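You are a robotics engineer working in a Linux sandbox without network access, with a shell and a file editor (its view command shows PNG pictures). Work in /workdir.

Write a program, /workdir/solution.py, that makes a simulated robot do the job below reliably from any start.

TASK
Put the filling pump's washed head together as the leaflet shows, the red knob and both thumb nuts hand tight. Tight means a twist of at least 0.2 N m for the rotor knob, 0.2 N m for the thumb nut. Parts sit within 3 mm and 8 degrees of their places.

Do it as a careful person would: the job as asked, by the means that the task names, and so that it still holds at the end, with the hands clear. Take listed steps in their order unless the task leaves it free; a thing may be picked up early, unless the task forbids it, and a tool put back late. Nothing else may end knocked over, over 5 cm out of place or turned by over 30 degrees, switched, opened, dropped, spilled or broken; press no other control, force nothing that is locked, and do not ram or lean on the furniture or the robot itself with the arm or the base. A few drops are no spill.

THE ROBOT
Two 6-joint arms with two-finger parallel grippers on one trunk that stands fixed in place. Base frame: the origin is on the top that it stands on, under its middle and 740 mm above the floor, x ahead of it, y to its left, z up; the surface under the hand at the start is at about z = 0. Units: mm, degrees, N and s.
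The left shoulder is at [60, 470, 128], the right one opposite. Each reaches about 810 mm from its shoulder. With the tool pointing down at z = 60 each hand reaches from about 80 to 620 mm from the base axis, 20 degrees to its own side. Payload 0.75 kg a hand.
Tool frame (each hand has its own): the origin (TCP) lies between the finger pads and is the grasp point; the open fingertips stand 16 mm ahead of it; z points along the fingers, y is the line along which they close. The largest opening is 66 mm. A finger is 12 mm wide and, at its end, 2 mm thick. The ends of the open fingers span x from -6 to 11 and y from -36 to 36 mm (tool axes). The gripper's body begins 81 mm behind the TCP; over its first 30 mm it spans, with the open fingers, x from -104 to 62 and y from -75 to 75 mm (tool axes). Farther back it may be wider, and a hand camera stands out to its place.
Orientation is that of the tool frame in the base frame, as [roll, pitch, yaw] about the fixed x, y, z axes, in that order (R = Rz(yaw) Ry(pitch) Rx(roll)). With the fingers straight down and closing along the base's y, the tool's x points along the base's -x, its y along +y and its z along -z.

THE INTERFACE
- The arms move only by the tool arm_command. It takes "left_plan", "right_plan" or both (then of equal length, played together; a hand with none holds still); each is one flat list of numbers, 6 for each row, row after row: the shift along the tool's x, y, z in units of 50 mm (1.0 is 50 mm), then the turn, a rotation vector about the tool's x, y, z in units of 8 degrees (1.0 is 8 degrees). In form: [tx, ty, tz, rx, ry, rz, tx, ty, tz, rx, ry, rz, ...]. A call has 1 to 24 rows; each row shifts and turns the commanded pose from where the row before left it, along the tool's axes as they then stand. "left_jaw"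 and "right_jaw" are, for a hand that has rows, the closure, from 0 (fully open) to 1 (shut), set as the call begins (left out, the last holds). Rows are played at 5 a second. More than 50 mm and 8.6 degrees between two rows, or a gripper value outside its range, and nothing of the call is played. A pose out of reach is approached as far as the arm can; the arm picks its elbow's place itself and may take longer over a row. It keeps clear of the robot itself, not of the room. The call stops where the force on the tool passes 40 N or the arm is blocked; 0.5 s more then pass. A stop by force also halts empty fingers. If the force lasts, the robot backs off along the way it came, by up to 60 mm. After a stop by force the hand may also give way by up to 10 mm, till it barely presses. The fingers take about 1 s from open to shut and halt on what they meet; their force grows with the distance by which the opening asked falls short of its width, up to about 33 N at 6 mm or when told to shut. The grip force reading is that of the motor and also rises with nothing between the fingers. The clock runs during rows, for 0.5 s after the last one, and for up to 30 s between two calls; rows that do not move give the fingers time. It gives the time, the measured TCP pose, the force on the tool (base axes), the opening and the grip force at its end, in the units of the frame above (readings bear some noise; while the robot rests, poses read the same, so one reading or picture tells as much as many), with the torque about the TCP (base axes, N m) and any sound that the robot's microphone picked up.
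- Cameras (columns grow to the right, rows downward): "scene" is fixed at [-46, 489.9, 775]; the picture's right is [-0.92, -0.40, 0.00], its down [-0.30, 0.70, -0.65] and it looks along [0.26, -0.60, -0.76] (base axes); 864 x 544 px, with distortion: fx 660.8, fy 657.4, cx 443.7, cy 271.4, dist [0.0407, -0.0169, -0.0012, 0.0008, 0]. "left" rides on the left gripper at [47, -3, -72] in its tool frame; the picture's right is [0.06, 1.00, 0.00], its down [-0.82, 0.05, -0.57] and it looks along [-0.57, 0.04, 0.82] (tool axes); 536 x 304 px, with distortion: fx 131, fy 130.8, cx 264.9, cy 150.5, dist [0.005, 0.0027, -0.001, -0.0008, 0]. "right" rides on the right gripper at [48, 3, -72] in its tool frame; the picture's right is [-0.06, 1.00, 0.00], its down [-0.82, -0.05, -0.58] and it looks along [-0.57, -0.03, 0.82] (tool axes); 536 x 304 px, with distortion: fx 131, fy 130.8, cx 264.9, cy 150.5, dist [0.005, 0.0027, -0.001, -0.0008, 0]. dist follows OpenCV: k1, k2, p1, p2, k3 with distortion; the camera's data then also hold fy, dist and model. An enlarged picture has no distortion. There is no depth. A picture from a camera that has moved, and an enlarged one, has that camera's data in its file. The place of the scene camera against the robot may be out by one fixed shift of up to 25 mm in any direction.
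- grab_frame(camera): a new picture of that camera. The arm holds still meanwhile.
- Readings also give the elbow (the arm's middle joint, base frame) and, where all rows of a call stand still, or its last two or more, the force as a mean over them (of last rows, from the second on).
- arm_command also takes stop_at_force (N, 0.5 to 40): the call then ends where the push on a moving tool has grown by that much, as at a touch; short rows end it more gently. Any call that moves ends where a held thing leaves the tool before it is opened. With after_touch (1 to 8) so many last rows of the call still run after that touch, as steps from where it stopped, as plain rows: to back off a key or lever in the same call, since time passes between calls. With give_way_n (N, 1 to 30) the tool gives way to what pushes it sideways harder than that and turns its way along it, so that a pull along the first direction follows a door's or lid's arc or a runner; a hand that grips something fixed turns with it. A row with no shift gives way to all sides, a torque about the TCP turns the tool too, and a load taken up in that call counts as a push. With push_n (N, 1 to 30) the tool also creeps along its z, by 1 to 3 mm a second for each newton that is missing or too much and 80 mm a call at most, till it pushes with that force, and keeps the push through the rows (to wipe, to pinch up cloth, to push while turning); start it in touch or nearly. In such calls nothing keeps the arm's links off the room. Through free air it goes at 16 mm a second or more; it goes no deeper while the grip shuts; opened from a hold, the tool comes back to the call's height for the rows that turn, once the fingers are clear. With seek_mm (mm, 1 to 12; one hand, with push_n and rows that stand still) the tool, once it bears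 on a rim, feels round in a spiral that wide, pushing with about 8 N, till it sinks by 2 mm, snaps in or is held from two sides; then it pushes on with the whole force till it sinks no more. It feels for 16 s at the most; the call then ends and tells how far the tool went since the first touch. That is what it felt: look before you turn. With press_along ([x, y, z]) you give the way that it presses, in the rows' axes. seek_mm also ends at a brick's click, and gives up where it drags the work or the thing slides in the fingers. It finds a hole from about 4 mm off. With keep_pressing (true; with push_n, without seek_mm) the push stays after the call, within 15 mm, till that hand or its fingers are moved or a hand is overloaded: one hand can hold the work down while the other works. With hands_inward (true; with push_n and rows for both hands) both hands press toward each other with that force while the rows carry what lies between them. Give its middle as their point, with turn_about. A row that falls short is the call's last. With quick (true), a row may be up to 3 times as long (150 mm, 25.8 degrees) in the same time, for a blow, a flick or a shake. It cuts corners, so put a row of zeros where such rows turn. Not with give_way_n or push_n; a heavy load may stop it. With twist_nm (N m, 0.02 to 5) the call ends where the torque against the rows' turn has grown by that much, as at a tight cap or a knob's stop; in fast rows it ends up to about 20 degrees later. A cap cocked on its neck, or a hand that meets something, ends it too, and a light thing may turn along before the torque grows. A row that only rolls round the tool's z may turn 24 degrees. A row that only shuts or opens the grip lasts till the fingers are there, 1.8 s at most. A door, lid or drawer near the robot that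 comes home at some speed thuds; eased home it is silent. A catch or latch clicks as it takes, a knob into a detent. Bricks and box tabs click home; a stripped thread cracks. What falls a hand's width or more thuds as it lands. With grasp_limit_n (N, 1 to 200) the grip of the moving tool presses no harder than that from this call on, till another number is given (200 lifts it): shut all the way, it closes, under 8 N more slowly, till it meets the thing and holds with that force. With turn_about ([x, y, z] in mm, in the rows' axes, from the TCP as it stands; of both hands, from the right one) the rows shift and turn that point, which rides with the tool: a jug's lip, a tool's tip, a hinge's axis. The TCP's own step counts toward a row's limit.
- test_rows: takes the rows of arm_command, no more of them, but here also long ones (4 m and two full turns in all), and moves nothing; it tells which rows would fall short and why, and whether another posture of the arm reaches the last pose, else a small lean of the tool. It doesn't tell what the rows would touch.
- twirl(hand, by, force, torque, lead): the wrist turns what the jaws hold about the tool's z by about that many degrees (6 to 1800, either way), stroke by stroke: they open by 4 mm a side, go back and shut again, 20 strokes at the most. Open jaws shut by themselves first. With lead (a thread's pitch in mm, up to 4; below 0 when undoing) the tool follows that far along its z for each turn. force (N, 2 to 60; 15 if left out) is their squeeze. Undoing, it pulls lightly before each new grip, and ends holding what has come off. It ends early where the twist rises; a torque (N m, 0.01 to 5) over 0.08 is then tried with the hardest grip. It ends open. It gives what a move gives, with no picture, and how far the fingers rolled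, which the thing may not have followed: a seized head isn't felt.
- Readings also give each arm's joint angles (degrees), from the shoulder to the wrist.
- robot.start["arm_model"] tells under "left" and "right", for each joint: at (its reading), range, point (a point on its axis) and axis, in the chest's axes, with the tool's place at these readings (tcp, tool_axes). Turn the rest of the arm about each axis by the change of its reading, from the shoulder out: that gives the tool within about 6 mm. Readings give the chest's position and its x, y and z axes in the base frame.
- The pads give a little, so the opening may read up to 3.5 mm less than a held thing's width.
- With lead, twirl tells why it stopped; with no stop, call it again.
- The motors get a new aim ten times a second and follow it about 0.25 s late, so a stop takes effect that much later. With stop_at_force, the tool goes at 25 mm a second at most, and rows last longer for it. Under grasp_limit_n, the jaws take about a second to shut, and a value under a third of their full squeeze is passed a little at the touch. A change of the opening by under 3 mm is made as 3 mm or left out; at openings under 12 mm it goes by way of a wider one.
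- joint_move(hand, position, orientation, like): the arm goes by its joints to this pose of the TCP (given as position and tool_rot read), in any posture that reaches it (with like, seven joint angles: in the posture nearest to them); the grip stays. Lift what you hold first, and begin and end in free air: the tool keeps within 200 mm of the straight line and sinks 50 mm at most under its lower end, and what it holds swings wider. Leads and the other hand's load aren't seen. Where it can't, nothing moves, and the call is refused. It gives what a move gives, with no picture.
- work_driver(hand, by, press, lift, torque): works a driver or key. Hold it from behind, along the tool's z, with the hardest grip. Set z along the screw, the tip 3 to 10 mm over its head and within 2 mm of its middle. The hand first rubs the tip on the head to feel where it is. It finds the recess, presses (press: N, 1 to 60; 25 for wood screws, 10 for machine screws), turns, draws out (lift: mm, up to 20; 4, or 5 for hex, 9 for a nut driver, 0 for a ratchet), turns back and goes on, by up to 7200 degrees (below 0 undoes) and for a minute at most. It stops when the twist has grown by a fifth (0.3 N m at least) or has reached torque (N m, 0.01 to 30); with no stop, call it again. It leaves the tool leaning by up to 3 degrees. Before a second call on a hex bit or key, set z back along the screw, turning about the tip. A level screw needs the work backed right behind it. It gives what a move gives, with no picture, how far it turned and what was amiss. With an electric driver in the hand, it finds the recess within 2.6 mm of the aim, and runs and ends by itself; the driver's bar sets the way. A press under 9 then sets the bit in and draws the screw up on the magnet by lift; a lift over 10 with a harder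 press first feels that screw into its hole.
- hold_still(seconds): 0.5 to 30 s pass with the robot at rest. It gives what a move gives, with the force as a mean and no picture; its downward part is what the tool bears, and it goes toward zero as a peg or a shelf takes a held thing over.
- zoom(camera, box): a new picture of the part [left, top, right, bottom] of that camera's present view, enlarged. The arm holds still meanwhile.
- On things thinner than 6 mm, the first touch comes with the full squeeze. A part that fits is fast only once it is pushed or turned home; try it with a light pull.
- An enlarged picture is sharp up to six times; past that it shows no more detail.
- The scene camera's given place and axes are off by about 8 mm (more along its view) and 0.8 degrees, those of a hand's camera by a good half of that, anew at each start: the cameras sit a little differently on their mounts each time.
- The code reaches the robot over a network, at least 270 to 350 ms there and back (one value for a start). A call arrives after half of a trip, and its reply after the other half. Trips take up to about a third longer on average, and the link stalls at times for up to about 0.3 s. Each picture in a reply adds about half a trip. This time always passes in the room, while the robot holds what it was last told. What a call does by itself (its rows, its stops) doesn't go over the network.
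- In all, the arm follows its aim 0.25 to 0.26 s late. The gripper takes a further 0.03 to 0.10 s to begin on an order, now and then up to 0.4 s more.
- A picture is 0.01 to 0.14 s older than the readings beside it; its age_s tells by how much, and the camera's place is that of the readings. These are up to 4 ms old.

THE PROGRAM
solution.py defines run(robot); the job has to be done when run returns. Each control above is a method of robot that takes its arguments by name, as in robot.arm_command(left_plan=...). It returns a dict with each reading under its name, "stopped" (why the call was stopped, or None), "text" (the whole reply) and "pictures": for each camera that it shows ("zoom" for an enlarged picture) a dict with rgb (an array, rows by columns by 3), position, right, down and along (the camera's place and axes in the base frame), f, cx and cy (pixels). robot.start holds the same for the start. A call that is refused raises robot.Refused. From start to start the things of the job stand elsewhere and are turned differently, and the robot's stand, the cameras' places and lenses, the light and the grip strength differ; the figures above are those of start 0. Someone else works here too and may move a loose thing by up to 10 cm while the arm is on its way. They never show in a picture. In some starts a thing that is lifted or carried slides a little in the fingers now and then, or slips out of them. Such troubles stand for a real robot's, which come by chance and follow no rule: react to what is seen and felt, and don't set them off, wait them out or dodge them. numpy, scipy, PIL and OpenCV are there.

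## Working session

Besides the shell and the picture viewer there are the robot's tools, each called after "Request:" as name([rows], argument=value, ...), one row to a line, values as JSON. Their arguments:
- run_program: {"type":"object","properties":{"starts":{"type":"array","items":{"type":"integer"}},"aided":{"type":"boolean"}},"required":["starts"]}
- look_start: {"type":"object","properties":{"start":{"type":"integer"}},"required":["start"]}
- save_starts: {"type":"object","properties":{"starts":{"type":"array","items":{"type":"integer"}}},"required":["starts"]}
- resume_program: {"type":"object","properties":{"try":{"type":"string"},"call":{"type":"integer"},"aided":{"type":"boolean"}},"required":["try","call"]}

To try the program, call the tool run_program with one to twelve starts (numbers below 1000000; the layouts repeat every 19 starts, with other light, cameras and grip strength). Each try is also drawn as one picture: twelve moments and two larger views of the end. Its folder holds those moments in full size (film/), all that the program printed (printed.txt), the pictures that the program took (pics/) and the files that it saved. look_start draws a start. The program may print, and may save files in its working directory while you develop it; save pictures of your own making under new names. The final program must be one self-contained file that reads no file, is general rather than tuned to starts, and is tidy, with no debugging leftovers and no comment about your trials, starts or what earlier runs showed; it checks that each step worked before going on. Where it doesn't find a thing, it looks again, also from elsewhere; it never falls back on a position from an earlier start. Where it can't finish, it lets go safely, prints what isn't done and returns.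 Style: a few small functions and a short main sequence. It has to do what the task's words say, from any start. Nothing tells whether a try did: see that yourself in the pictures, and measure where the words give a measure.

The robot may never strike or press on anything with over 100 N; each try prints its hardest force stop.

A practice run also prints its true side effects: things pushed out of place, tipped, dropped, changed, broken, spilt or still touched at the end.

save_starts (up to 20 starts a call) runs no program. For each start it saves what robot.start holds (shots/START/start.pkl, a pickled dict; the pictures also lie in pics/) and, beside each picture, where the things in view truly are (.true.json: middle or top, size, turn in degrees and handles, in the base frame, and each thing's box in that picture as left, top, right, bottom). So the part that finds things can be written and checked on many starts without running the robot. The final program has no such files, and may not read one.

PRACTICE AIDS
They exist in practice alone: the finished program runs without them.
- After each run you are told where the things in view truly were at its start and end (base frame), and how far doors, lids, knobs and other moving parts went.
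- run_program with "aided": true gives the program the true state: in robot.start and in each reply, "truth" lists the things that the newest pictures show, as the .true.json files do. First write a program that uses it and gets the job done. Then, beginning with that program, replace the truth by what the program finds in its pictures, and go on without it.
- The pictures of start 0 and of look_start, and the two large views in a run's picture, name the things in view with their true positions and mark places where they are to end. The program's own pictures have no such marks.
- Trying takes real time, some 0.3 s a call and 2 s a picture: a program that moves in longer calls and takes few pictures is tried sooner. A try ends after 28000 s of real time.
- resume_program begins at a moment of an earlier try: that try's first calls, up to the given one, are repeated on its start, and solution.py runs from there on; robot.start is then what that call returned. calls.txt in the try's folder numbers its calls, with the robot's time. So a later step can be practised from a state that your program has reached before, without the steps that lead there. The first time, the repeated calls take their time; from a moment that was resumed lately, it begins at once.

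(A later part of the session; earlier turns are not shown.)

Request:
run_program(starts=[39,50,51,52,53,54,55,56,57,58,59,65], aided=false)

```text
start 39: the program ran to its end; ended at 1266 s after 960 calls; force stops 0; side effects: none; picture: runs/027_start39/film.png
truly, at the start (base frame, mm): filling pump middle [171.0, 41.0, 62.0], turned 98.0 degrees; pump rotor middle [280.0, 310.0, 26.0], turned -78.0 degrees; pump roller middle [111.0, 366.0, 10.0], turned -24.0 degrees; pump roller middle [172.0, 262.0, 16.0], turned 81.0 degrees; pump roller middle [98.0, 272.0, 8.0], turned 106.0 degrees; pump roller middle [173.0, 350.0, 16.0], turned 96.0 degrees; rotor disc middle [263.0, 205.0, 11.0], turned 179.0 degrees; tube track middle [304.0, -165.0, 29.0], turned -90.0 degrees; pump cover middle [190.0, -138.0, 19.0], turned -74.0 degrees; rotor knob middle [217.0, 325.0, 16.0], turned -90.0 degrees; thumb nut middle [217.0, 265.0, 13.0], turned -90.0 degrees; thumb nut middle [124.0, 319.0, 13.0], turned 176.0 degrees; teal t-shirt middle [493.0, 477.0, 44.0], its own corners (two of the hem, then the upper outer ends) [[587.0, 486.0, 4.0], [483.0, 458.0, 2.0], [574.0, 606.0, 12.0], [562.0, 418.0, 1.0]], the middle of its top edge [383.0, 510.0, 5.0], 12% lying open; rotor parts board middle [225.0, 265.0, 8.0], turned -90.0 degrees; green t-shirt middle [481.0, -394.0, 46.0], its own corners (two of the hem, then the upper outer ends) [[383.0, -351.0, 2.0], [415.0, -370.0, 1.0], [385.0, -434.0, 30.0], [385.0, -419.0, 4.0]], the middle of its top edge [540.0, -415.0, 79.0], 12% lying open; track parts board middle [235.0, -165.0, 3.0], turned -90.0 degrees
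truly, at the end (base frame, mm): filling pump middle [171.0, 41.0, 62.0], turned 98.0 degrees; pump rotor middle [171.0, 41.0, 84.0], turned -83.0 degrees; rotor disc middle [171.0, 40.0, 101.0], turned 97.0 degrees; tube track middle [143.0, 37.0, 85.0], turned 98.0 degrees; pump cover middle [167.0, 40.0, 120.0], turned 98.0 degrees; rotor knob middle [171.0, 41.0, 116.0], turned 41.0 degrees; thumb nut middle [158.0, 90.0, 120.0], turned 5.0 degrees; thumb nut middle [172.0, -9.0, 120.0], turned -98.0 degrees; green t-shirt middle [481.0, -394.0, 46.0], its own corners (two of the hem, then the upper outer ends) [[383.0, -351.0, 2.0], [415.0, -370.0, 1.0], [385.0, -434.0, 30.0], [385.0, -419.0, 4.0]], the middle of its top edge [540.0, -415.0, 79.0], 12% lying open; rotor parts board middle [225.0, 265.0, 8.0], turned -90.0 degrees; teal t-shirt middle [493.0, 477.0, 44.0], its own corners (two of the hem, then the upper outer ends) [[587.0, 486.0, 4.0], [483.0, 458.0, 2.0], [574.0, 606.0, 12.0], [562.0, 418.0, 1.0]], the middle of its top edge [383.0, 510.0, 5.0], 12% lying open; track parts board middle [235.0, -165.0, 3.0], turned -90.0 degrees; filling pump leaflet middle [495.0, -51.0, 133.0], turned -88.0 degrees

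start 50: the program ran to its end; ended at 1245 s after 927 calls; force stops 0; side effects: none; picture: runs/027_start50/film.png
truly, at the start (base frame, mm): filling pump middle [224.0, -51.0, 62.0], turned -85.0 degrees; pump rotor middle [328.0, 199.0, 26.0], turned 22.0 degrees; pump roller middle [108.0, 118.0, 8.0], turned 90.0 degrees; pump roller middle [255.0, 202.0, 16.0], turned -149.0 degrees; pump roller middle [165.0, 258.0, 16.0], turned 93.0 degrees; pump roller middle [112.0, 255.0, 10.0], turned -47.0 degrees; rotor disc middle [281.0, 117.0, 11.0], turned -111.0 degrees; tube track middle [329.0, -230.0, 29.0], turned 91.0 degrees; pump cover middle [118.0, -279.0, 18.0], turned 149.0 degrees; rotor knob middle [207.0, 285.0, 12.0], turned 10.0 degrees; thumb nut middle [156.0, 79.0, 13.0], turned -91.0 degrees; thumb nut middle [218.0, 104.0, 13.0], turned -91.0 degrees; rotor parts board middle [227.0, 164.0, 8.0], turned -91.0 degrees; teal t-shirt middle [493.0, 377.0, 44.0], its own corners (two of the hem, then the upper outer ends) [[587.0, 386.0, 4.0], [483.0, 358.0, 2.0], [574.0, 506.0, 12.0], [562.0, 318.0, 1.0]], the middle of its top edge [383.0, 410.0, 5.0], 12% lying open; green t-shirt middle [481.0, -494.0, 46.0], its own corners (two of the hem, then the upper outer ends) [[383.0, -451.0, 2.0], [415.0, -470.0, 1.0], [385.0, -534.0, 30.0], [385.0, -519.0, 4.0]], the middle of its top edge [540.0, -515.0, 79.0], 12% lying open; track parts board middle [235.0, -265.0, 3.0], turned -90.0 degrees
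truly, at the end (base frame, mm): filling pump middle [224.0, -51.0, 62.0], turned -85.0 degrees; pump rotor middle [224.0, -51.0, 84.0], turned 5.0 degrees; pump roller middle [207.0, -53.0, 86.0], turned 26.0 degrees; pump roller middle [226.0, -69.0, 86.0], turned -173.0 degrees; pump roller middle [243.0, -50.0, 86.0], turned 25.0 degrees; rotor disc middle [224.0, -52.0, 101.0], turned -176.0 degrees; tube track middle [254.0, -49.0, 85.0], turned -85.0 degrees; pump cover middle [68.0, -293.0, 5.0], turned 154.0 degrees; rotor knob middle [224.0, -51.0, 116.0], turned 56.0 degrees; thumb nut middle [156.0, 79.0, 13.0], turned -91.0 degrees; thumb nut middle [218.0, 104.0, 13.0], turned -91.0 degrees; teal t-shirt middle [493.0, 377.0, 44.0], its own corners (two of the hem, then the upper outer ends) [[587.0, 386.0, 4.0], [483.0, 358.0, 2.0], [574.0, 506.0, 12.0], [562.0, 318.0, 1.0]], the middle of its top edge [383.0, 410.0, 5.0], 12% lying open; track parts board middle [235.0, -265.0, 3.0], turned -90.0 degrees; green t-shirt middle [481.0, -494.0, 46.0], its own corners (two of the hem, then the upper outer ends) [[383.0, -451.0, 2.0], [415.0, -470.0, 1.0], [385.0, -534.0, 30.0], [385.0, -519.0, 4.0]], the middle of its top edge [540.0, -515.0, 79.0], 12% lying open; rotor parts board middle [227.0, 164.0, 8.0], turned -91.0 degrees; filling pump leaflet middle [499.0, -73.0, 133.0], turned -95.0 degrees
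trying again: stopped in row 5 (right hand): the held thing left the tool; the commanded pose is now the measured one
trying again: the cover wasn't caught
trying again: the cover wasn't caught
trying again: the cover wasn't caught
trying again: the cover wasn't caught
trying again: the cover wasn't caught
trying again: the cover wasn't caught
trying again: the cover wasn't caught
the cover couldn't be fitted; not done: cover, thumb nut, thumb nut

start 51: the program ran to its end; ended at 1202 s after 872 calls; force stops 0; side effects: none; picture: runs/027_start51/film.png
truly, at the start (base frame, mm): filling pump middle [198.0, -44.0, 62.0], turned 87.0 degrees; pump rotor middle [292.0, 240.0, 24.0], turned 23.0 degrees; pump roller middle [129.0, 176.0, 16.0], turned 120.0 degrees; pump roller middle [138.0, 279.0, 8.0], turned 175.0 degrees; pump roller middle [73.0, 203.0, 16.0], turned -73.0 degrees; pump roller middle [240.0, 81.0, 16.0], turned 86.0 degrees; rotor disc middle [264.0, 148.0, 11.0], turned -129.0 degrees; tube track middle [244.0, -212.0, 29.0], turned -14.0 degrees; pump cover middle [82.0, -292.0, 19.0], turned -32.0 degrees; rotor knob middle [81.0, 104.0, 16.0], turned 156.0 degrees; thumb nut middle [167.0, 165.0, 13.0], turned -90.0 degrees; thumb nut middle [79.0, 160.0, 13.0], turned -169.0 degrees; green t-shirt middle [431.0, -494.0, 46.0], its own corners (two of the hem, then the upper outer ends) [[333.0, -451.0, 2.0], [365.0, -470.0, 1.0], [335.0, -534.0, 30.0], [335.0, -519.0, 4.0]], the middle of its top edge [490.0, -515.0, 79.0], 12% lying open; teal t-shirt middle [443.0, 377.0, 44.0], its own corners (two of the hem, then the upper outer ends) [[537.0, 386.0, 4.0], [433.0, 358.0, 2.0], [524.0, 506.0, 12.0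], [512.0, 318.0, 1.0]], the middle of its top edge [333.0, 410.0, 5.0], 12% lying open; track parts board middle [181.0, -266.0, 3.0], turned -87.0 degrees; insulin vial middle [403.0, 200.0, 655.0], turned -100.0 degrees
truly, at the end (base frame, mm): filling pump middle [198.0, -44.0, 62.0], turned 87.0 degrees; pump rotor middle [198.0, -45.0, 84.0], turned -94.0 degrees; pump roller middle [199.0, -27.0, 86.0], turned 79.0 degrees; rotor disc middle [198.0, -45.0, 101.0], turned 86.0 degrees; tube track middle [169.0, -43.0, 85.0], turned 86.0 degrees; pump cover middle [193.0, -44.0, 120.0], turned 86.0 degrees; rotor knob middle [198.0, -44.0, 116.0], turned 8.0 degrees; thumb nut middle [195.0, 6.0, 120.0], turned 101.0 degrees; thumb nut middle [189.0, -94.0, 120.0], turned 59.0 degrees; teal t-shirt middle [443.0, 377.0, 44.0], its own corners (two of the hem, then the upper outer ends) [[537.0, 386.0, 4.0], [433.0, 358.0, 2.0], [524.0, 506.0, 12.0], [512.0, 318.0, 1.0]], the middle of its top edge [333.0, 410.0, 5.0], 12% lying open; green t-shirt middle [431.0, -494.0, 46.0], its own corners (two of the hem, then the upper outer ends) [[333.0, -451.0, 2.0], [365.0, -470.0, 1.0], [335.0, -534.0, 30.0], [335.0, -519.0, 4.0]], the middle of its top edge [490.0, -515.0, 79.0], 12% lying open; track parts board middle [181.0, -266.0, 3.0], turned -87.0 degrees; rotor parts board middle [175.0, 165.0, 8.0], turned -90.0 degrees; filling pump leaflet middle [462.0, -69.0, 133.0], turned -92.0 degrees
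trying again: the roller isn't where it was

start 52: the program ran to its end; ended at 1220 s after 841 calls; force stops 0; side effects: none; picture: runs/027_start52/film.png
truly, at the start (base frame, mm): filling pump middle [226.0, -55.0, 62.0], turned -85.0 degrees; pump rotor middle [282.0, 256.0, 26.0], turned -64.0 degrees; pump roller middle [151.0, 277.0, 8.0], turned -3.0 degrees; pump roller middle [111.0, 161.0, 10.0], turned 176.0 degrees; pump roller middle [165.0, 142.0, 16.0], turned -90.0 degrees; pump roller middle [148.0, 89.0, 16.0], turned -25.0 degrees; rotor disc middle [341.0, 177.0, 9.0], turned -4.0 degrees; tube track middle [317.0, -265.0, 29.0], turned 84.0 degrees; pump cover middle [126.0, -242.0, 19.0], turned 17.0 degrees; rotor knob middle [106.0, 211.0, 10.0], turned 42.0 degrees; thumb nut middle [217.0, 165.0, 13.0], turned -90.0 degrees; thumb nut middle [217.0, 105.0, 13.0], turned -90.0 degrees; teal t-shirt middle [493.0, 377.0, 44.0], its own corners (two of the hem, then the upper outer ends) [[587.0, 386.0, 4.0], [483.0, 358.0, 2.0], [574.0, 506.0, 12.0], [562.0, 318.0, 1.0]], the middle of its top edge [383.0, 410.0, 5.0], 12% lying open; green t-shirt middle [481.0, -494.0, 46.0], its own corners (two of the hem, then the upper outer ends) [[383.0, -451.0, 2.0], [415.0, -470.0, 1.0], [385.0, -534.0, 30.0], [385.0, -519.0, 4.0]], the middle of its top edge [540.0, -515.0, 79.0], 12% lying open; rotor parts board middle [225.0, 165.0, 8.0], turned -90.0 degrees; track parts board middle [235.0, -265.0, 3.0], turned -90.0 degrees
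truly, at the end (base frame, mm): filling pump middle [226.0, -55.0, 62.0], turned -85.0 degrees; pump rotor middle [226.0, -55.0, 84.0], turned -84.0 degrees; pump roller middle [208.0, -56.0, 86.0], turned 117.0 degrees; rotor disc middle [227.0, -55.0, 101.0], turned -175.0 degrees; tube track middle [255.0, -53.0, 85.0], turned -85.0 degrees; pump cover middle [231.0, -55.0, 120.0], turned -85.0 degrees; rotor knob middle [226.0, -55.0, 116.0], turned -153.0 degrees; thumb nut middle [228.0, -5.0, 120.0], turned 12.0 degrees; thumb nut middle [237.0, -105.0, 120.0], turned -132.0 degrees; track parts board middle [235.0, -265.0, 3.0], turned -90.0 degrees; teal t-shirt middle [493.0, 377.0, 44.0], its own corners (two of the hem, then the upper outer ends) [[587.0, 386.0, 4.0], [483.0, 358.0, 2.0], [574.0, 506.0, 12.0], [562.0, 318.0, 1.0]], the middle of its top edge [383.0, 410.0, 5.0], 12% lying open; green t-shirt middle [481.0, -494.0, 46.0], its own corners (two of the hem, then the upper outer ends) [[383.0, -451.0, 2.0], [415.0, -470.0, 1.0], [385.0, -534.0, 30.0], [385.0, -519.0, 4.0]], the middle of its top edge [540.0, -515.0, 79.0], 12% lying open; rotor parts board middle [225.0, 165.0, 8.0], turned -90.0 degrees; filling pump leaflet middle [518.0, -106.0, 133.0], turned -89.0 degrees

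start 53: the program ran to its end; ended at 1238 s after 899 calls; force stops 0; side effects: none; picture: runs/027_start53/film.png
truly, at the start (base frame, mm): filling pump middle [189.0, -55.0, 62.0], turned 98.0 degrees; pump rotor middle [334.0, 228.0, 25.0], turned -78.0 degrees; pump roller middle [150.0, 189.0, 16.0], turned -87.0 degrees; pump roller middle [234.0, 278.0, 8.0], turned 171.0 degrees; pump roller middle [248.0, 195.0, 16.0], turned 133.0 degrees; pump roller middle [141.0, 109.0, 16.0], turned 35.0 degrees; rotor disc middle [332.0, 123.0, 10.0], turned -115.0 degrees; tube track middle [315.0, -251.0, 29.0], turned 79.0 degrees; pump cover middle [133.0, -281.0, 19.0], turned 97.0 degrees; rotor knob middle [205.0, 199.0, 16.0], turned -57.0 degrees; thumb nut middle [115.0, 246.0, 11.0], turned -169.0 degrees; thumb nut middle [168.0, 253.0, 13.0], turned -140.0 degrees; teal t-shirt middle [493.0, 377.0, 44.0], its own corners (two of the hem, then the upper outer ends) [[587.0, 386.0, 4.0], [483.0, 358.0, 2.0], [574.0, 506.0, 12.0], [562.0, 318.0, 1.0]], the middle of its top edge [383.0, 410.0, 5.0], 12% lying open; green t-shirt middle [481.0, -494.0, 46.0], its own corners (two of the hem, then the upper outer ends) [[383.0, -451.0, 2.0], [415.0, -470.0, 1.0], [385.0, -534.0, 30.0], [385.0, -519.0, 4.0]], the middle of its top edge [540.0, -515.0, 79.0], 12% lying open; track parts board middle [235.0, -265.0, 3.0], turned -90.0 degrees; rotor parts board middle [225.0, 165.0, 8.0], turned -90.0 degrees
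truly, at the end (base frame, mm): filling pump middle [189.0, -55.0, 62.0], turned 98.0 degrees; pump rotor middle [189.0, -55.0, 84.0], turned -172.0 degrees; pump roller middle [208.0, -52.0, 86.0], turned 165.0 degrees; pump roller middle [192.0, -73.0, 86.0], turned -43.0 degrees; rotor disc middle [189.0, -55.0, 101.0], turned -172.0 degrees; tube track middle [161.0, -59.0, 85.0], turned 98.0 degrees; pump cover middle [184.0, -55.0, 120.0], turned 98.0 degrees; rotor knob middle [189.0, -55.0, 116.0], turned -47.0 degrees; thumb nut middle [176.0, -6.0, 120.0], turned -39.0 degrees; thumb nut middle [190.0, -105.0, 120.0], turned 8.0 degrees; teal t-shirt middle [493.0, 377.0, 44.0], its own corners (two of the hem, then the upper outer ends) [[587.0, 386.0, 4.0], [483.0, 358.0, 2.0], [574.0, 506.0, 12.0], [562.0, 318.0, 1.0]], the middle of its top edge [383.0, 410.0, 5.0], 12% lying open; track parts board middle [235.0, -265.0, 3.0], turned -90.0 degrees; green t-shirt middle [481.0, -494.0, 46.0], its own corners (two of the hem, then the upper outer ends) [[383.0, -451.0, 2.0], [415.0, -470.0, 1.0], [385.0, -534.0, 30.0], [385.0, -519.0, 4.0]], the middle of its top edge [540.0, -515.0, 79.0], 12% lying open; rotor parts board middle [225.0, 165.0, 8.0], turned -90.0 degrees; filling pump leaflet middle [524.0, -95.0, 133.0], turned -91.0 degrees

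start 54: the program ran to its end; ended at 1338 s after 947 calls; force stops 0; side effects: none; picture: runs/027_start54/film.png
truly, at the start (base frame, mm): filling pump middle [228.0, -45.0, 62.0], turned -88.0 degrees; pump rotor middle [297.0, 246.0, 26.0], turned 105.0 degrees; pump roller middle [210.0, 117.0, 16.0], turned -174.0 degrees; pump roller middle [128.0, 279.0, 8.0], turned 6.0 degrees; pump roller middle [250.0, 82.0, 16.0], turned 175.0 degrees; pump roller middle [137.0, 97.0, 16.0], turned 89.0 degrees; rotor disc middle [321.0, 163.0, 11.0], turned -3.0 degrees; tube track middle [268.0, -280.0, 29.0], turned -120.0 degrees; pump cover middle [117.0, -327.0, 19.0], turned -58.0 degrees; rotor knob middle [190.0, 241.0, 16.0], turned 100.0 degrees; thumb nut middle [217.0, 165.0, 13.0], turned -90.0 degrees; thumb nut middle [115.0, 184.0, 11.0], turned 66.0 degrees; teal t-shirt middle [493.0, 377.0, 44.0], its own corners (two of the hem, then the upper outer ends) [[587.0, 386.0, 4.0], [483.0, 358.0, 2.0], [574.0, 506.0, 12.0], [562.0, 318.0, 1.0]], the middle of its top edge [383.0, 410.0, 5.0], 12% lying open; green t-shirt middle [481.0, -494.0, 46.0], its own corners (two of the hem, then the upper outer ends) [[383.0, -451.0, 2.0], [415.0, -470.0, 1.0], [385.0, -534.0, 30.0], [385.0, -519.0, 4.0]], the middle of its top edge [540.0, -515.0, 79.0], 12% lying open; track parts board middle [235.0, -265.0, 3.0], turned -90.0 degrees; rotor parts board middle [225.0, 165.0, 8.0], turned -90.0 degrees
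truly, at the end (base frame, mm): filling pump middle [228.0, -45.0, 62.0], turned -88.0 degrees; pump rotor middle [228.0, -45.0, 84.0], turned 91.0 degrees; pump roller middle [210.0, -46.0, 86.0], turned 126.0 degrees; rotor disc middle [228.0, -45.0, 101.0], turned -178.0 degrees; tube track middle [257.0, -45.0, 85.0], turned -88.0 degrees; pump cover middle [234.0, -45.0, 120.0], turned -88.0 degrees; rotor knob middle [228.0, -45.0, 116.0], turned -88.0 degrees; thumb nut middle [236.0, -95.0, 120.0], turned 166.0 degrees; thumb nut middle [233.0, 5.0, 120.0], turned -165.0 degrees; track parts board middle [235.0, -265.0, 3.0], turned -90.0 degrees; teal t-shirt middle [493.0, 377.0, 44.0], its own corners (two of the hem, then the upper outer ends) [[587.0, 386.0, 4.0], [483.0, 358.0, 2.0], [574.0, 506.0, 12.0], [562.0, 318.0, 1.0]], the middle of its top edge [383.0, 410.0, 5.0], 12% lying open; green t-shirt middle [481.0, -494.0, 46.0], its own corners (two of the hem, then the upper outer ends) [[383.0, -451.0, 2.0], [415.0, -470.0, 1.0], [385.0, -534.0, 30.0], [385.0, -519.0, 4.0]], the middle of its top edge [540.0, -515.0, 79.0], 12% lying open; rotor parts board middle [225.0, 165.0, 8.0], turned -90.0 degrees; filling pump leaflet middle [493.0, -134.0, 133.0], turned -86.0 degrees
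trying again: the roller isn't where it was
trying again: the cover has slipped in the fingers
trying again: the cover isn't where it was

start 55: the program ran to its end; ended at 1323 s after 846 calls; force stops 0; side effects: none; picture: runs/027_start55/film.png
truly, at the start (base frame, mm): filling pump middle [352.0, -51.0, 62.0], turned 167.0 degrees; pump rotor middle [394.0, 216.0, 26.0], turned -145.0 degrees; pump roller middle [205.0, 185.0, 8.0], turned 91.0 degrees; pump roller middle [210.0, 133.0, 10.0], turned -91.0 degrees; pump roller middle [265.0, 143.0, 16.0], turned -90.0 degrees; pump roller middle [214.0, 270.0, 10.0], turned 100.0 degrees; rotor disc middle [380.0, 120.0, 11.0], turned -110.0 degrees; tube track middle [398.0, -283.0, 29.0], turned 58.0 degrees; pump cover middle [269.0, -317.0, 19.0], turned -86.0 degrees; rotor knob middle [295.0, 225.0, 16.0], turned 111.0 degrees; thumb nut middle [317.0, 165.0, 13.0], turned -90.0 degrees; thumb nut middle [295.0, 100.0, 13.0], turned 20.0 degrees; rotor parts board middle [325.0, 165.0, 8.0], turned -90.0 degrees; track parts board middle [335.0, -261.0, 3.0], turned -90.0 degrees; filling pump leaflet middle [592.0, -47.0, 133.0], turned -89.0 degrees; teal t-shirt middle [593.0, 378.0, 44.0], its own corners (two of the hem, then the upper outer ends) [[687.0, 386.0, 4.0], [582.0, 359.0, 2.0], [673.0, 507.0, 12.0], [662.0, 318.0, 1.0]], the middle of its top edge [483.0, 410.0, 5.0], 12% lying open
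truly, at the end (base frame, mm): filling pump middle [352.0, -51.0, 62.0], turned 167.0 degrees; pump rotor middle [352.0, -51.0, 84.0], turned 77.0 degrees; pump roller middle [348.0, -68.0, 86.0], turned 24.0 degrees; pump roller middle [356.0, -33.0, 86.0], turned -45.0 degrees; pump roller middle [334.0, -46.0, 86.0], turned 106.0 degrees; pump roller middle [370.0, -54.0, 86.0], turned 115.0 degrees; rotor disc middle [352.0, -50.0, 101.0], turned -14.0 degrees; tube track middle [346.0, -79.0, 85.0], turned 167.0 degrees; pump cover middle [351.0, -55.0, 120.0], turned 167.0 degrees; rotor knob middle [352.0, -51.0, 116.0], turned -114.0 degrees; thumb nut middle [302.0, -45.0, 120.0], turned -53.0 degrees; thumb nut middle [399.0, -68.0, 120.0], turned -78.0 degrees; track parts board middle [335.0, -261.0, 3.0], turned -90.0 degrees; rotor parts board middle [321.0, 167.0, 8.0], turned -90.0 degrees; teal t-shirt middle [593.0, 378.0, 44.0], its own corners (two of the hem, then the upper outer ends) [[687.0, 386.0, 4.0], [582.0, 359.0, 2.0], [673.0, 507.0, 12.0], [662.0, 318.0, 1.0]], the middle of its top edge [483.0, 410.0, 5.0], 12% lying open; green t-shirt middle [582.0, -494.0, 46.0], its own corners (two of the hem, then the upper outer ends) [[483.0, -451.0, 2.0], [515.0, -469.0, 1.0], [485.0, -533.0, 30.0], [485.0, -519.0, 4.0]], the middle of its top edge [640.0, -515.0, 79.0], 12% lying open

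start 56: the program ran to its end; ended at 1129 s after 967 calls; force stops 0; side effects: none; picture: runs/027_start56/film.png
truly, at the start (base frame, mm): filling pump middle [183.0, 2.0, 62.0], turned -173.0 degrees; pump rotor middle [280.0, 260.0, 26.0], turned -78.0 degrees; pump roller middle [165.0, 282.0, 16.0], turned -90.0 degrees; pump roller middle [142.0, 139.0, 16.0], turned -97.0 degrees; pump roller middle [174.0, 204.0, 16.0], turned 166.0 degrees; pump roller middle [126.0, 221.0, 16.0], turned -44.0 degrees; rotor disc middle [296.0, 170.0, 11.0], turned 79.0 degrees; tube track middle [304.0, -204.0, 29.0], turned -90.0 degrees; pump cover middle [163.0, -288.0, 19.0], turned 146.0 degrees; rotor knob middle [125.0, 332.0, 12.0], turned -161.0 degrees; thumb nut middle [217.0, 215.0, 13.0], turned -90.0 degrees; thumb nut middle [184.0, 151.0, 13.0], turned -122.0 degrees; green t-shirt middle [481.0, -444.0, 46.0], its own corners (two of the hem, then the upper outer ends) [[383.0, -401.0, 2.0], [415.0, -420.0, 1.0], [385.0, -484.0, 30.0], [385.0, -469.0, 4.0]], the middle of its top edge [540.0, -465.0, 79.0], 12% lying open; teal t-shirt middle [493.0, 427.0, 44.0], its own corners (two of the hem, then the upper outer ends) [[587.0, 436.0, 4.0], [483.0, 408.0, 2.0], [574.0, 556.0, 12.0], [562.0, 368.0, 1.0]], the middle of its top edge [383.0, 460.0, 5.0], 12% lying open; rotor parts board middle [225.0, 215.0, 8.0], turned -90.0 degrees; track parts board middle [235.0, -204.0, 3.0], turned -90.0 degrees
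truly, at the end (base frame, mm): filling pump middle [183.0, 2.0, 62.0], turned -173.0 degrees; pump rotor middle [183.0, 2.0, 84.0], turned 97.0 degrees; pump roller middle [185.0, -16.0, 86.0], turned -110.0 degrees; pump roller middle [165.0, 0.0, 86.0], turned -74.0 degrees; pump roller middle [181.0, 20.0, 86.0], turned 35.0 degrees; rotor disc middle [183.0, 2.0, 101.0], turned -173.0 degrees; tube track middle [304.0, -204.0, 29.0], turned -90.0 degrees; pump cover middle [163.0, -288.0, 19.0], turned 146.0 degrees; rotor knob middle [125.0, 332.0, 12.0], turned -161.0 degrees; thumb nut middle [217.0, 216.0, 13.0], turned -90.0 degrees; thumb nut middle [184.0, 152.0, 13.0], turned -122.0 degrees; green t-shirt middle [481.0, -444.0, 46.0], its own corners (two of the hem, then the upper outer ends) [[383.0, -401.0, 2.0], [415.0, -420.0, 1.0], [385.0, -484.0, 30.0], [385.0, -469.0, 4.0]], the middle of its top edge [540.0, -465.0, 79.0], 12% lying open; teal t-shirt middle [493.0, 427.0, 44.0], its own corners (two of the hem, then the upper outer ends) [[587.0, 436.0, 4.0], [483.0, 408.0, 2.0], [574.0, 556.0, 12.0], [562.0, 368.0, 1.0]], the middle of its top edge [383.0, 460.0, 5.0], 12% lying open; rotor parts board middle [224.0, 216.0, 8.0], turned -90.0 degrees; track parts board middle [235.0, -204.0, 3.0], turned -90.0 degrees; filling pump leaflet middle [501.0, 48.0, 133.0], turned -86.0 degrees
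trying again: no knob was found
trying again: no knob was found
trying again: no knob was found
trying again: no knob was found
trying again: no knob was found
trying again: the knob isn't where it was
trying again: no knob was found
trying again: no knob was found
the knob couldn't be fitted; not done: knob, track, cover, thumb nut, thumb nut

start 57: the program ran to its end; ended at 880 s after 696 calls; force stops 0; side effects: none; picture: runs/027_start57/film.png
truly, at the start (base frame, mm): filling pump middle [224.0, -56.0, 62.0], turned -94.0 degrees; pump rotor middle [340.0, 197.0, 24.0], turned 84.0 degrees; pump roller middle [100.0, 205.0, 8.0], turned 92.0 degrees; pump roller middle [211.0, 192.0, 16.0], turned -113.0 degrees; pump roller middle [102.0, 125.0, 8.0], turned 98.0 degrees; pump roller middle [135.0, 90.0, 16.0], turned -170.0 degrees; rotor disc middle [332.0, 88.0, 10.0], turned 81.0 degrees; tube track middle [305.0, -282.0, 29.0], turned 176.0 degrees; pump cover middle [118.0, -265.0, 18.0], turned 144.0 degrees; rotor knob middle [211.0, 123.0, 16.0], turned -180.0 degrees; thumb nut middle [208.0, 269.0, 8.0], turned 119.0 degrees; thumb nut middle [265.0, 132.0, 13.0], turned 81.0 degrees; rotor parts board middle [225.0, 165.0, 8.0], turned -90.0 degrees; filling pump leaflet middle [521.0, -120.0, 133.0], turned -92.0 degrees; teal t-shirt middle [493.0, 378.0, 44.0], its own corners (two of the hem, then the upper outer ends) [[587.0, 386.0, 4.0], [482.0, 359.0, 2.0], [573.0, 507.0, 12.0], [562.0, 318.0, 1.0]], the middle of its top edge [383.0, 410.0, 5.0], 12% lying open; track parts board middle [235.0, -265.0, 3.0], turned -90.0 degrees
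truly, at the end (base frame, mm): filling pump middle [224.0, -56.0, 62.0], turned -94.0 degrees; pump rotor middle [432.0, 184.0, 20.0], turned 84.0 degrees; pump roller middle [100.0, 205.0, 8.0], turned 92.0 degrees; pump roller middle [211.0, 192.0, 16.0], turned -113.0 degrees; pump roller middle [102.0, 125.0, 8.0], turned 98.0 degrees; pump roller middle [135.0, 90.0, 16.0], turned -170.0 degrees; rotor disc middle [332.0, 88.0, 10.0], turned 81.0 degrees; tube track middle [305.0, -282.0, 29.0], turned 176.0 degrees; pump cover middle [118.0, -265.0, 18.0], turned 144.0 degrees; rotor knob middle [211.0, 123.0, 16.0], turned -180.0 degrees; thumb nut middle [208.0, 269.0, 8.0], turned 119.0 degrees; thumb nut middle [265.0, 132.0, 13.0], turned 81.0 degrees; teal t-shirt middle [493.0, 378.0, 44.0], its own corners (two of the hem, then the upper outer ends) [[587.0, 386.0, 4.0], [482.0, 359.0, 2.0], [573.0, 507.0, 12.0], [562.0, 318.0, 1.0]], the middle of its top edge [383.0, 410.0, 5.0], 12% lying open; track parts board middle [235.0, -265.0, 3.0], turned -90.0 degrees; green t-shirt middle [482.0, -494.0, 46.0], its own corners (two of the hem, then the upper outer ends) [[383.0, -451.0, 2.0], [415.0, -469.0, 1.0], [385.0, -533.0, 30.0], [385.0, -519.0, 4.0]], the middle of its top edge [540.0, -515.0, 79.0], 12% lying open; rotor parts board middle [225.0, 165.0, 8.0], turned -90.0 degrees
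trying again: the rotor isn't where it was
trying again: no rotor was found
trying again: no rotor was found
trying again: no rotor was found
trying again: no rotor was found
trying again: no rotor was found
trying again: no rotor was found
trying again: no rotor was found
the rotor couldn't be fitted; not done: rotor, roller, roller, roller, roller, disc, knob, track, cover, thumb nut, thumb nut

start 58: the program ran to its end; ended at 1339 s after 980 calls; force stops 0; side effects: none; picture: runs/027_start58/film.png
truly, at the start (base frame, mm): filling pump middle [171.0, 41.0, 62.0], turned 98.0 degrees; pump rotor middle [280.0, 310.0, 26.0], turned -78.0 degrees; pump roller middle [111.0, 366.0, 10.0], turned -24.0 degrees; pump roller middle [172.0, 262.0, 16.0], turned 81.0 degrees; pump roller middle [98.0, 272.0, 8.0], turned 106.0 degrees; pump roller middle [173.0, 350.0, 16.0], turned 96.0 degrees; rotor disc middle [263.0, 205.0, 11.0], turned 179.0 degrees; tube track middle [304.0, -165.0, 29.0], turned -90.0 degrees; pump cover middle [190.0, -138.0, 19.0], turned -74.0 degrees; rotor knob middle [217.0, 325.0, 16.0], turned -90.0 degrees; thumb nut middle [217.0, 265.0, 13.0], turned -90.0 degrees; thumb nut middle [124.0, 319.0, 13.0], turned 176.0 degrees; teal t-shirt middle [493.0, 477.0, 44.0], its own corners (two of the hem, then the upper outer ends) [[587.0, 486.0, 4.0], [483.0, 458.0, 2.0], [574.0, 606.0, 12.0], [562.0, 418.0, 1.0]], the middle of its top edge [383.0, 510.0, 5.0], 12% lying open; rotor parts board middle [225.0, 265.0, 8.0], turned -90.0 degrees; green t-shirt middle [481.0, -394.0, 46.0], its own corners (two of the hem, then the upper outer ends) [[383.0, -351.0, 2.0], [415.0, -370.0, 1.0], [385.0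, -434.0, 30.0], [385.0, -419.0, 4.0]], the middle of its top edge [540.0, -415.0, 79.0], 12% lying open; insulin vial middle [453.0, 300.0, 655.0], turned -100.0 degrees
truly, at the end (base frame, mm): filling pump middle [172.0, 49.0, 62.0], turned 102.0 degrees; pump rotor middle [172.0, 50.0, 84.0], turned -78.0 degrees; pump roller middle [169.0, 67.0, 86.0], turned -42.0 degrees; pump roller middle [191.0, 53.0, 86.0], turned 171.0 degrees; rotor disc middle [172.0, 50.0, 101.0], turned 101.0 degrees; tube track middle [144.0, 43.0, 85.0], turned 102.0 degrees; pump cover middle [168.0, 49.0, 120.0], turned 102.0 degrees; rotor knob middle [172.0, 49.0, 116.0], turned 81.0 degrees; thumb nut middle [156.0, 97.0, 120.0], turned -4.0 degrees; thumb nut middle [176.0, -1.0, 120.0], turned -98.0 degrees; rotor parts board middle [225.0, 265.0, 8.0], turned -90.0 degrees; green t-shirt middle [481.0, -394.0, 46.0], its own corners (two of the hem, then the upper outer ends) [[383.0, -351.0, 2.0], [415.0, -370.0, 1.0], [385.0, -434.0, 30.0], [385.0, -419.0, 4.0]], the middle of its top edge [540.0, -415.0, 79.0], 12% lying open; teal t-shirt middle [493.0, 477.0, 44.0], its own corners (two of the hem, then the upper outer ends) [[587.0, 486.0, 4.0], [483.0, 458.0, 2.0], [574.0, 606.0, 12.0], [562.0, 418.0, 1.0]], the middle of its top edge [383.0, 510.0, 5.0], 12% lying open; track parts board middle [235.0, -165.0, 3.0], turned -90.0 degrees; filling pump leaflet middle [495.0, -51.0, 133.0], turned -88.0 degrees
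trying again: stopped in row 4 (left hand): the held thing left the tool; the commanded pose is now the measured one

start 59: the program ran to its end; ended at 1278 s after 919 calls; force stops 0; side effects: none; picture: runs/027_start59/film.png
truly, at the start (base frame, mm): filling pump middle [221.0, -60.0, 62.0], turned -86.0 degrees; pump rotor middle [323.0, 237.0, 26.0], turned -58.0 degrees; pump roller middle [141.0, 207.0, 16.0], turned 170.0 degrees; pump roller middle [126.0, 98.0, 16.0], turned 170.0 degrees; pump roller middle [108.0, 268.0, 8.0], turned 52.0 degrees; pump roller middle [179.0, 259.0, 16.0], turned -124.0 degrees; rotor disc middle [237.0, 110.0, 11.0], turned -96.0 degrees; tube track middle [304.0, -265.0, 29.0], turned -90.0 degrees; pump cover middle [141.0, -323.0, 19.0], turned 138.0 degrees; rotor knob middle [231.0, 290.0, 12.0], turned -175.0 degrees; thumb nut middle [186.0, 186.0, 13.0], turned -70.0 degrees; thumb nut middle [170.0, 118.0, 13.0], turned 141.0 degrees; teal t-shirt middle [493.0, 377.0, 44.0], its own corners (two of the hem, then the upper outer ends) [[587.0, 386.0, 4.0], [483.0, 358.0, 2.0], [574.0, 506.0, 12.0], [562.0, 318.0, 1.0]], the middle of its top edge [383.0, 410.0, 5.0], 12% lying open; rotor parts board middle [225.0, 165.0, 8.0], turned -90.0 degrees; green t-shirt middle [481.0, -494.0, 46.0], its own corners (two of the hem, then the upper outer ends) [[383.0, -451.0, 2.0], [415.0, -470.0, 1.0], [385.0, -534.0, 30.0], [385.0, -519.0, 4.0]], the middle of its top edge [540.0, -515.0, 79.0], 12% lying open; filling pump leaflet middle [498.0, 14.0, 133.0], turned -91.0 degrees
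truly, at the end (base frame, mm): filling pump middle [221.0, -60.0, 62.0], turned -86.0 degrees; pump rotor middle [221.0, -60.0, 84.0], turned -176.0 degrees; rotor disc middle [222.0, -60.0, 101.0], turned -86.0 degrees; tube track middle [251.0, -57.0, 85.0], turned -86.0 degrees; pump cover middle [226.0, -59.0, 120.0], turned -86.0 degrees; rotor knob middle [221.0, -60.0, 116.0], turned 148.0 degrees; thumb nut middle [224.0, -9.0, 120.0], turned -177.0 degrees; thumb nut middle [231.0, -109.0, 120.0], turned 108.0 degrees; teal t-shirt middle [493.0, 377.0, 44.0], its own corners (two of the hem, then the upper outer ends) [[587.0, 386.0, 4.0], [483.0, 358.0, 2.0], [574.0, 506.0, 12.0], [562.0, 318.0, 1.0]], the middle of its top edge [383.0, 410.0, 5.0], 12% lying open; track parts board middle [235.0, -265.0, 3.0], turned -90.0 degrees; green t-shirt middle [481.0, -494.0, 46.0], its own corners (two of the hem, then the upper outer ends) [[383.0, -451.0, 2.0], [415.0, -470.0, 1.0], [385.0, -534.0, 30.0], [385.0, -519.0, 4.0]], the middle of its top edge [540.0, -515.0, 79.0], 12% lying open; rotor parts board middle [226.0, 164.0, 8.0], turned -89.0 degrees; filling pump leaflet middle [498.0, 14.0, 133.0], turned -91.0 degrees

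start 65: the program ran to its end; ended at 1204 s after 773 calls; force stops 0; side effects: none; picture: runs/027_start65/film.png
truly, at the start (base frame, mm): filling pump middle [340.0, 4.0, 62.0], turned -6.0 degrees; pump rotor middle [404.0, 291.0, 26.0], turned -10.0 degrees; pump roller middle [261.0, 126.0, 16.0], turned 33.0 degrees; pump roller middle [257.0, 291.0, 16.0], turned 141.0 degrees; pump roller middle [368.0, 230.0, 16.0], turned -106.0 degrees; pump roller middle [221.0, 149.0, 16.0], turned -164.0 degrees; rotor disc middle [380.0, 170.0, 11.0], turned -110.0 degrees; tube track middle [404.0, -215.0, 29.0], turned -90.0 degrees; pump cover middle [253.0, -258.0, 19.0], turned 176.0 degrees; rotor knob middle [254.0, 227.0, 16.0], turned 77.0 degrees; thumb nut middle [316.0, 228.0, 13.0], turned 95.0 degrees; thumb nut middle [303.0, 151.0, 13.0], turned -149.0 degrees; rotor parts board middle [325.0, 215.0, 8.0], turned -90.0 degrees; green t-shirt middle [581.0, -444.0, 46.0], its own corners (two of the hem, then the upper outer ends) [[483.0, -401.0, 2.0], [515.0, -420.0, 1.0], [485.0, -484.0, 30.0], [485.0, -469.0, 4.0]], the middle of its top edge [640.0, -465.0, 79.0], 12% lying open; track parts board middle [335.0, -215.0, 3.0], turned -90.0 degrees; teal t-shirt middle [593.0, 427.0, 44.0], its own corners (two of the hem, then the upper outer ends) [[687.0, 436.0, 4.0], [583.0, 408.0, 2.0], [674.0, 556.0, 12.0], [662.0, 368.0, 1.0]], the middle of its top edge [483.0, 460.0, 5.0], 12% lying open
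truly, at the end (base frame, mm): filling pump middle [340.0, 5.0, 62.0], turned -6.0 degrees; pump rotor middle [341.0, 4.0, 84.0], turned -6.0 degrees; pump roller middle [359.0, 2.0, 86.0], turned 87.0 degrees; pump roller middle [323.0, 6.0, 86.0], turned 3.0 degrees; pump roller middle [339.0, -14.0, 86.0], turned 115.0 degrees; pump roller middle [343.0, 22.0, 86.0], turned -19.0 degrees; rotor disc middle [341.0, 4.0, 101.0], turned 174.0 degrees; tube track middle [343.0, 33.0, 85.0], turned -6.0 degrees; pump cover middle [340.0, 9.0, 120.0], turned -6.0 degrees; rotor knob middle [340.0, 5.0, 116.0], turned 74.0 degrees; thumb nut middle [391.0, 6.0, 120.0], turned -120.0 degrees; thumb nut middle [291.0, 16.0, 120.0], turned 124.0 degrees; rotor parts board middle [316.0, 220.0, 8.0], turned -89.0 degrees; track parts board middle [335.0, -215.0, 3.0], turned -90.0 degrees; green t-shirt middle [581.0, -444.0, 46.0], its own corners (two of the hem, then the upper outer ends) [[483.0, -401.0, 2.0], [515.0, -420.0, 1.0], [485.0, -484.0, 30.0], [485.0, -469.0, 4.0]], the middle of its top edge [640.0, -465.0, 79.0], 12% lying open; teal t-shirt middle [593.0, 427.0, 44.0], its own corners (two of the hem, then the upper outer ends) [[687.0, 436.0, 4.0], [583.0, 408.0, 2.0], [674.0, 556.0, 12.0], [662.0, 368.0, 1.0]], the middle of its top edge [483.0, 460.0, 5.0], 12% lying open
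```

```bash
cd /workdir
f=runs/027_start50/log.txt; sed -n '/===== cover/,$p' $f | grep -v -E 'joint|Group|pump ' | cut -c1-150 | awk '/wasn.t caught/{n++} n<1' | tail -42; echo; grep -E 'knob' runs/027_start56/log.txt | grep -E 'INSP|found' | cut -c1-130 | head -20
```

```text
  #615 846.5  R=13 | [220.4, -75.5, 221.8] F [0.5, -0.1, -2.5] M [0.32, -0.04, 0.03] g 0.0 18.9  
    v148 COVER 0.36 n239 at [228.3 -53.6 111.7] tilt 11.6 yaw -85.1
  CHECK cover None
  #619 851.2  R=6 R_jaw=0.0 | [118.5, -212.1, 204.1] F [2.2, 5.7, 1.9] M [0.25, -0.14, 0.02] g 66.1 0.0  
  #622 855.8  R=4 R_jaw=0.0 | [191.0, -215.6, 202.6] F [-3.6, -4.6, -3.0] M [-0.07, 0.09, 0.0] g 66.1 0.1  
  #625 860.0  R=7 R_jaw=0.0 | [232.8, -401.8, 206.0] F [3.7, 1.4, 4.4] M [-0.04, 0.2, -0.01] g 66.1 0.1  
  #628 863.6  R=9 R_jaw=0.0 | [33.8, -216.3, 202.8] F [1.1, -4.6, -3.2] M [-0.15, -0.08, 0.0] g 66.1 0.0  
    v153 COVER 0.59 n478 at [  66.5 -297.1   24.1] tilt 17.4 yaw -25.9
    INSP cover [  66.5 -297.5   23. ] 0.63 17 -> [  66.5 -297.1   24.1] 0.59 17
  #632 870.2  R=8 R_jaw=0.0 | [270.8, -215.9, 202.9] F [-3.6, -4.2, -5.0] M [0.24, -0.14, 0.0] g 66.1 0.0  
  #635 874.0  R=10 R_jaw=0.0 | [-44.3, -211.3, 204.7] F [-0.5, 2.8, -0.3] M [0.24, 0.0, 0.04] g 66.1 0.1  
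  #638 879.6  R=12 | [300.3, -402.4, 200.4] F [-1.4, -0.9, -2.0] M [-0.05, 0.06, -0.02] g 66.1 0.0  
  #640 883.6  L=14 L_jaw=0.0 | [172.6, 5.0, 200.9] F [-1.4, 7.6, -3.5] M [0.22, -0.03, 0.01] g 65.5 0.1  
  #643 888.4  L=14 | [299.9, 403.3, 199.3] F [5.5, -1.8, 3.5] M [-0.05, 0.21, 0.01] g 65.5 0.1  
  #645 890.2  R=3 R_jaw=0.0 | [330.6, -402.1, 201.4] F [-6.9, -0.6, -3.4] M [-0.07, 0.1, 0.0] g 66.1 0.0  
  #648 893.5  R=7 R_jaw=0.0 | [349.4, -212.3, 207.1] F [-6.4, -4.6, -3.7] M [0.17, -0.19, 0.02] g 66.1 0.1  
  #651 896.7  R=7 | [302.7, -401.6, 203.8] F [6.0, 2.8, 4.4] M [-0.07, 0.11, -0.04] g 66.1 0.1  
  #653 900.5  L=13 L_jaw=0.0 | [259.3, 2.8, 202.2] F [-2.5, 5.8, -2.4] M [0.21, 0.03, 0.04] g 65.5 0.1  
  #656 903.1  L=4 L_jaw=0.0 | [342.9, 13.7, 192.7] F [-9.4, 15.4, -5.4] M [-0.14, -0.12, 0.03] g 65.5 0.0  
  #659 906.9  L=10 L_jaw=0.0 | [118.9, 216.3, 198.6] F [0.9, -6.7, 2.6] M [0.19, 0.11, -0.01] g 65.5 0.0  
  #662 909.5  L=4 L_jaw=0.0 | [191.2, 219.4, 194.9] F [-3.0, 4.7, -5.4] M [-0.22, -0.09, 0.0] g 65.5 0.0  
  #665 912.5  L=6 L_jaw=0.0 | [41.5, 215.2, 197.6] F [-0.6, -3.7, 3.5] M [0.23, -0.07, 0.0] g 65.5 0.1  
  #668 916.0  L=8 L_jaw=0.0 | [267.3, 218.7, 200.0] F [-3.1, 4.0, -2.8] M [-0.2, -0.13, 0.03] g 65.5 0.1  
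  #671 919.8  L=10 L_jaw=0.0 | [-40.5, 214.8, 200.3] F [-1.7, -3.7, 2.4] M [-0.01, -0.06, -0.04] g 65.5 0.1  
  #674 924.0  L=12 L_jaw=0.0 | [350.0, 219.1, 200.0] F [-4.6, 5.0, -4.2] M [-0.17, -0.19, 0.01] g 65.5 0.0  
  #677 927.4  L=8 L_jaw=0.0 | [232.1, 404.7, 198.7] F [3.0, -2.3, 2.2] M [-0.12, -0.08, 0.02] g 65.5 0.0  
  #680 930.2  L=5 L_jaw=0.0 | [327.5, 405.3, 195.6] F [-6.2, 2.2, -5.1] M [-0.04, -0.23, -0.02] g 65.5 0.1  
  plan right  10 0.7 final
  #685 933.5  L=3 | [299.0, 402.1, 199.0] F [4.6, -0.1, 2.2] M [-0.13, -0.16, -0.01] g 65.5 0.1  
  #687 937.0  R=11 R_jaw=0.55 | [222.7, -52.3, 206.2] F [-3.8, -8.9, -4.5] M [0.11, -0.02, 0.01] g 29.9 0.1  
  #688 938.0  R=1 R_jaw=0.55 | [223.0, -53.1, 192.8] F [0.3, 2.7, 3.8] M [-0.22, 0.18, 0.0] g 29.9 0.0  
  plan right  10 0.7 final
  #694 944.7  R=12 R_jaw=0.32 | [80.1, -269.0, 93.5] F [0.9, -0.7, 4.2] M [-0.18, 0.06, -0.01] g 44.9 0.2  
  #695 946.0  R=2 R_jaw=0.32 | [79.9, -269.7, 78.2] F [-0.3, 1.0, 3.8] M [-0.28, -0.07, 0.01] g 44.9 0.1  
    v171 COVER 0.63 n358 at [  64.9 -297.9   24.6] tilt 17.9 yaw -25.9
    INSP cover [  66.5 -297.1   24.1] 0.59 17 -> [  64.9 -297.9   24.6] 0.63 18
  plan right  10 -0.3 final
  pick [  64.9 -297.9   24.6] 18 truth None
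  #699 948.8  R=2 R_jaw=0.32 | [77.7, -270.2, 63.2] F [0.2, 0.9, 5.0] M [-0.27, 0.02, -0.02] g 44.9 0.0  
  #700 950.0  R=1 | [76.9, -270.1, 54.3] F [-0.1, 0.9, 4.7] M [-0.28, -0.03, -0.02] g 44.9 0.1  
  #701 951.0  R=1 | [76.6, -269.2, 48.9] F [-0.6, 0.9, 5.3] M [-0.3, 0.06, -0.07] g 44.9 0.0  
  #702 952.9  R=2 grasp_limit_n=200 R_jaw=1.0 | [76.6, -269.4, 47.9] F [-1.4, 2.9, 2.0] M [-0.12, -0.09, 0.03] g 0.0 24.5  

    INSP knob [116.6 329.8  13.9] 0.66 87 -> [117.7 326.7  20.3] 0.49 89
    INSP knob [116.  330.5  13.2] 0.64 87 -> [114.9 327.3  20.1] 0.49 89
    INSP knob [116.8 330.   14.1] 0.65 87 -> [116.3 330.7  20.3] 0.46 88
    INSP knob [115.8 330.5  13.4] 0.64 87 -> [115.1 327.5  19.8] 0.48 89
  TROUBLE no knob was found
    INSP knob [116.5 330.4  13.5] 0.64 87 -> [117.5 326.8  20.3] 0.47 89
    INSP knob [116.  330.8  13. ] 0.65 87 -> [115.1 327.4  20. ] 0.48 89
    INSP knob [108.  325.9  16.6] 0.46 75 -> [107.2 325.2  23.2] 0.44 113
  TROUBLE no knob was found
    INSP knob [116.6 329.9  13.7] 0.67 87 -> [115.6 332.2  19.5] 0.44 92
    INSP knob [115.8 331.   12.8] 0.63 86 -> [114.8 327.5  19.9] 0.49 89
  TROUBLE no knob was found
    INSP knob [116.8 329.9  14.4] 0.65 87 -> [117.3 327.5  19.4] 0.44 88
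    INSP knob [116.1 331.1  12.9] 0.65 87 -> [115.1 327.4  20.3] 0.48 89
  TROUBLE no knob was found
    INSP knob [116.4 330.2  13.5] 0.67 87 -> [117.3 326.8  20. ] 0.47 89
    INSP knob [115.9 331.   13.2] 0.62 87 -> [115.  327.8  19.8] 0.47 89
  TROUBLE no knob was found
    INSP knob [116.7 330.6  13.2] 0.68 86 -> [115.7 332.7  18.9] 0.44 92
    INSP knob [115.9 330.7  13.2] 0.65 87 -> [115.2 327.4  19.8] 0.49 89
```

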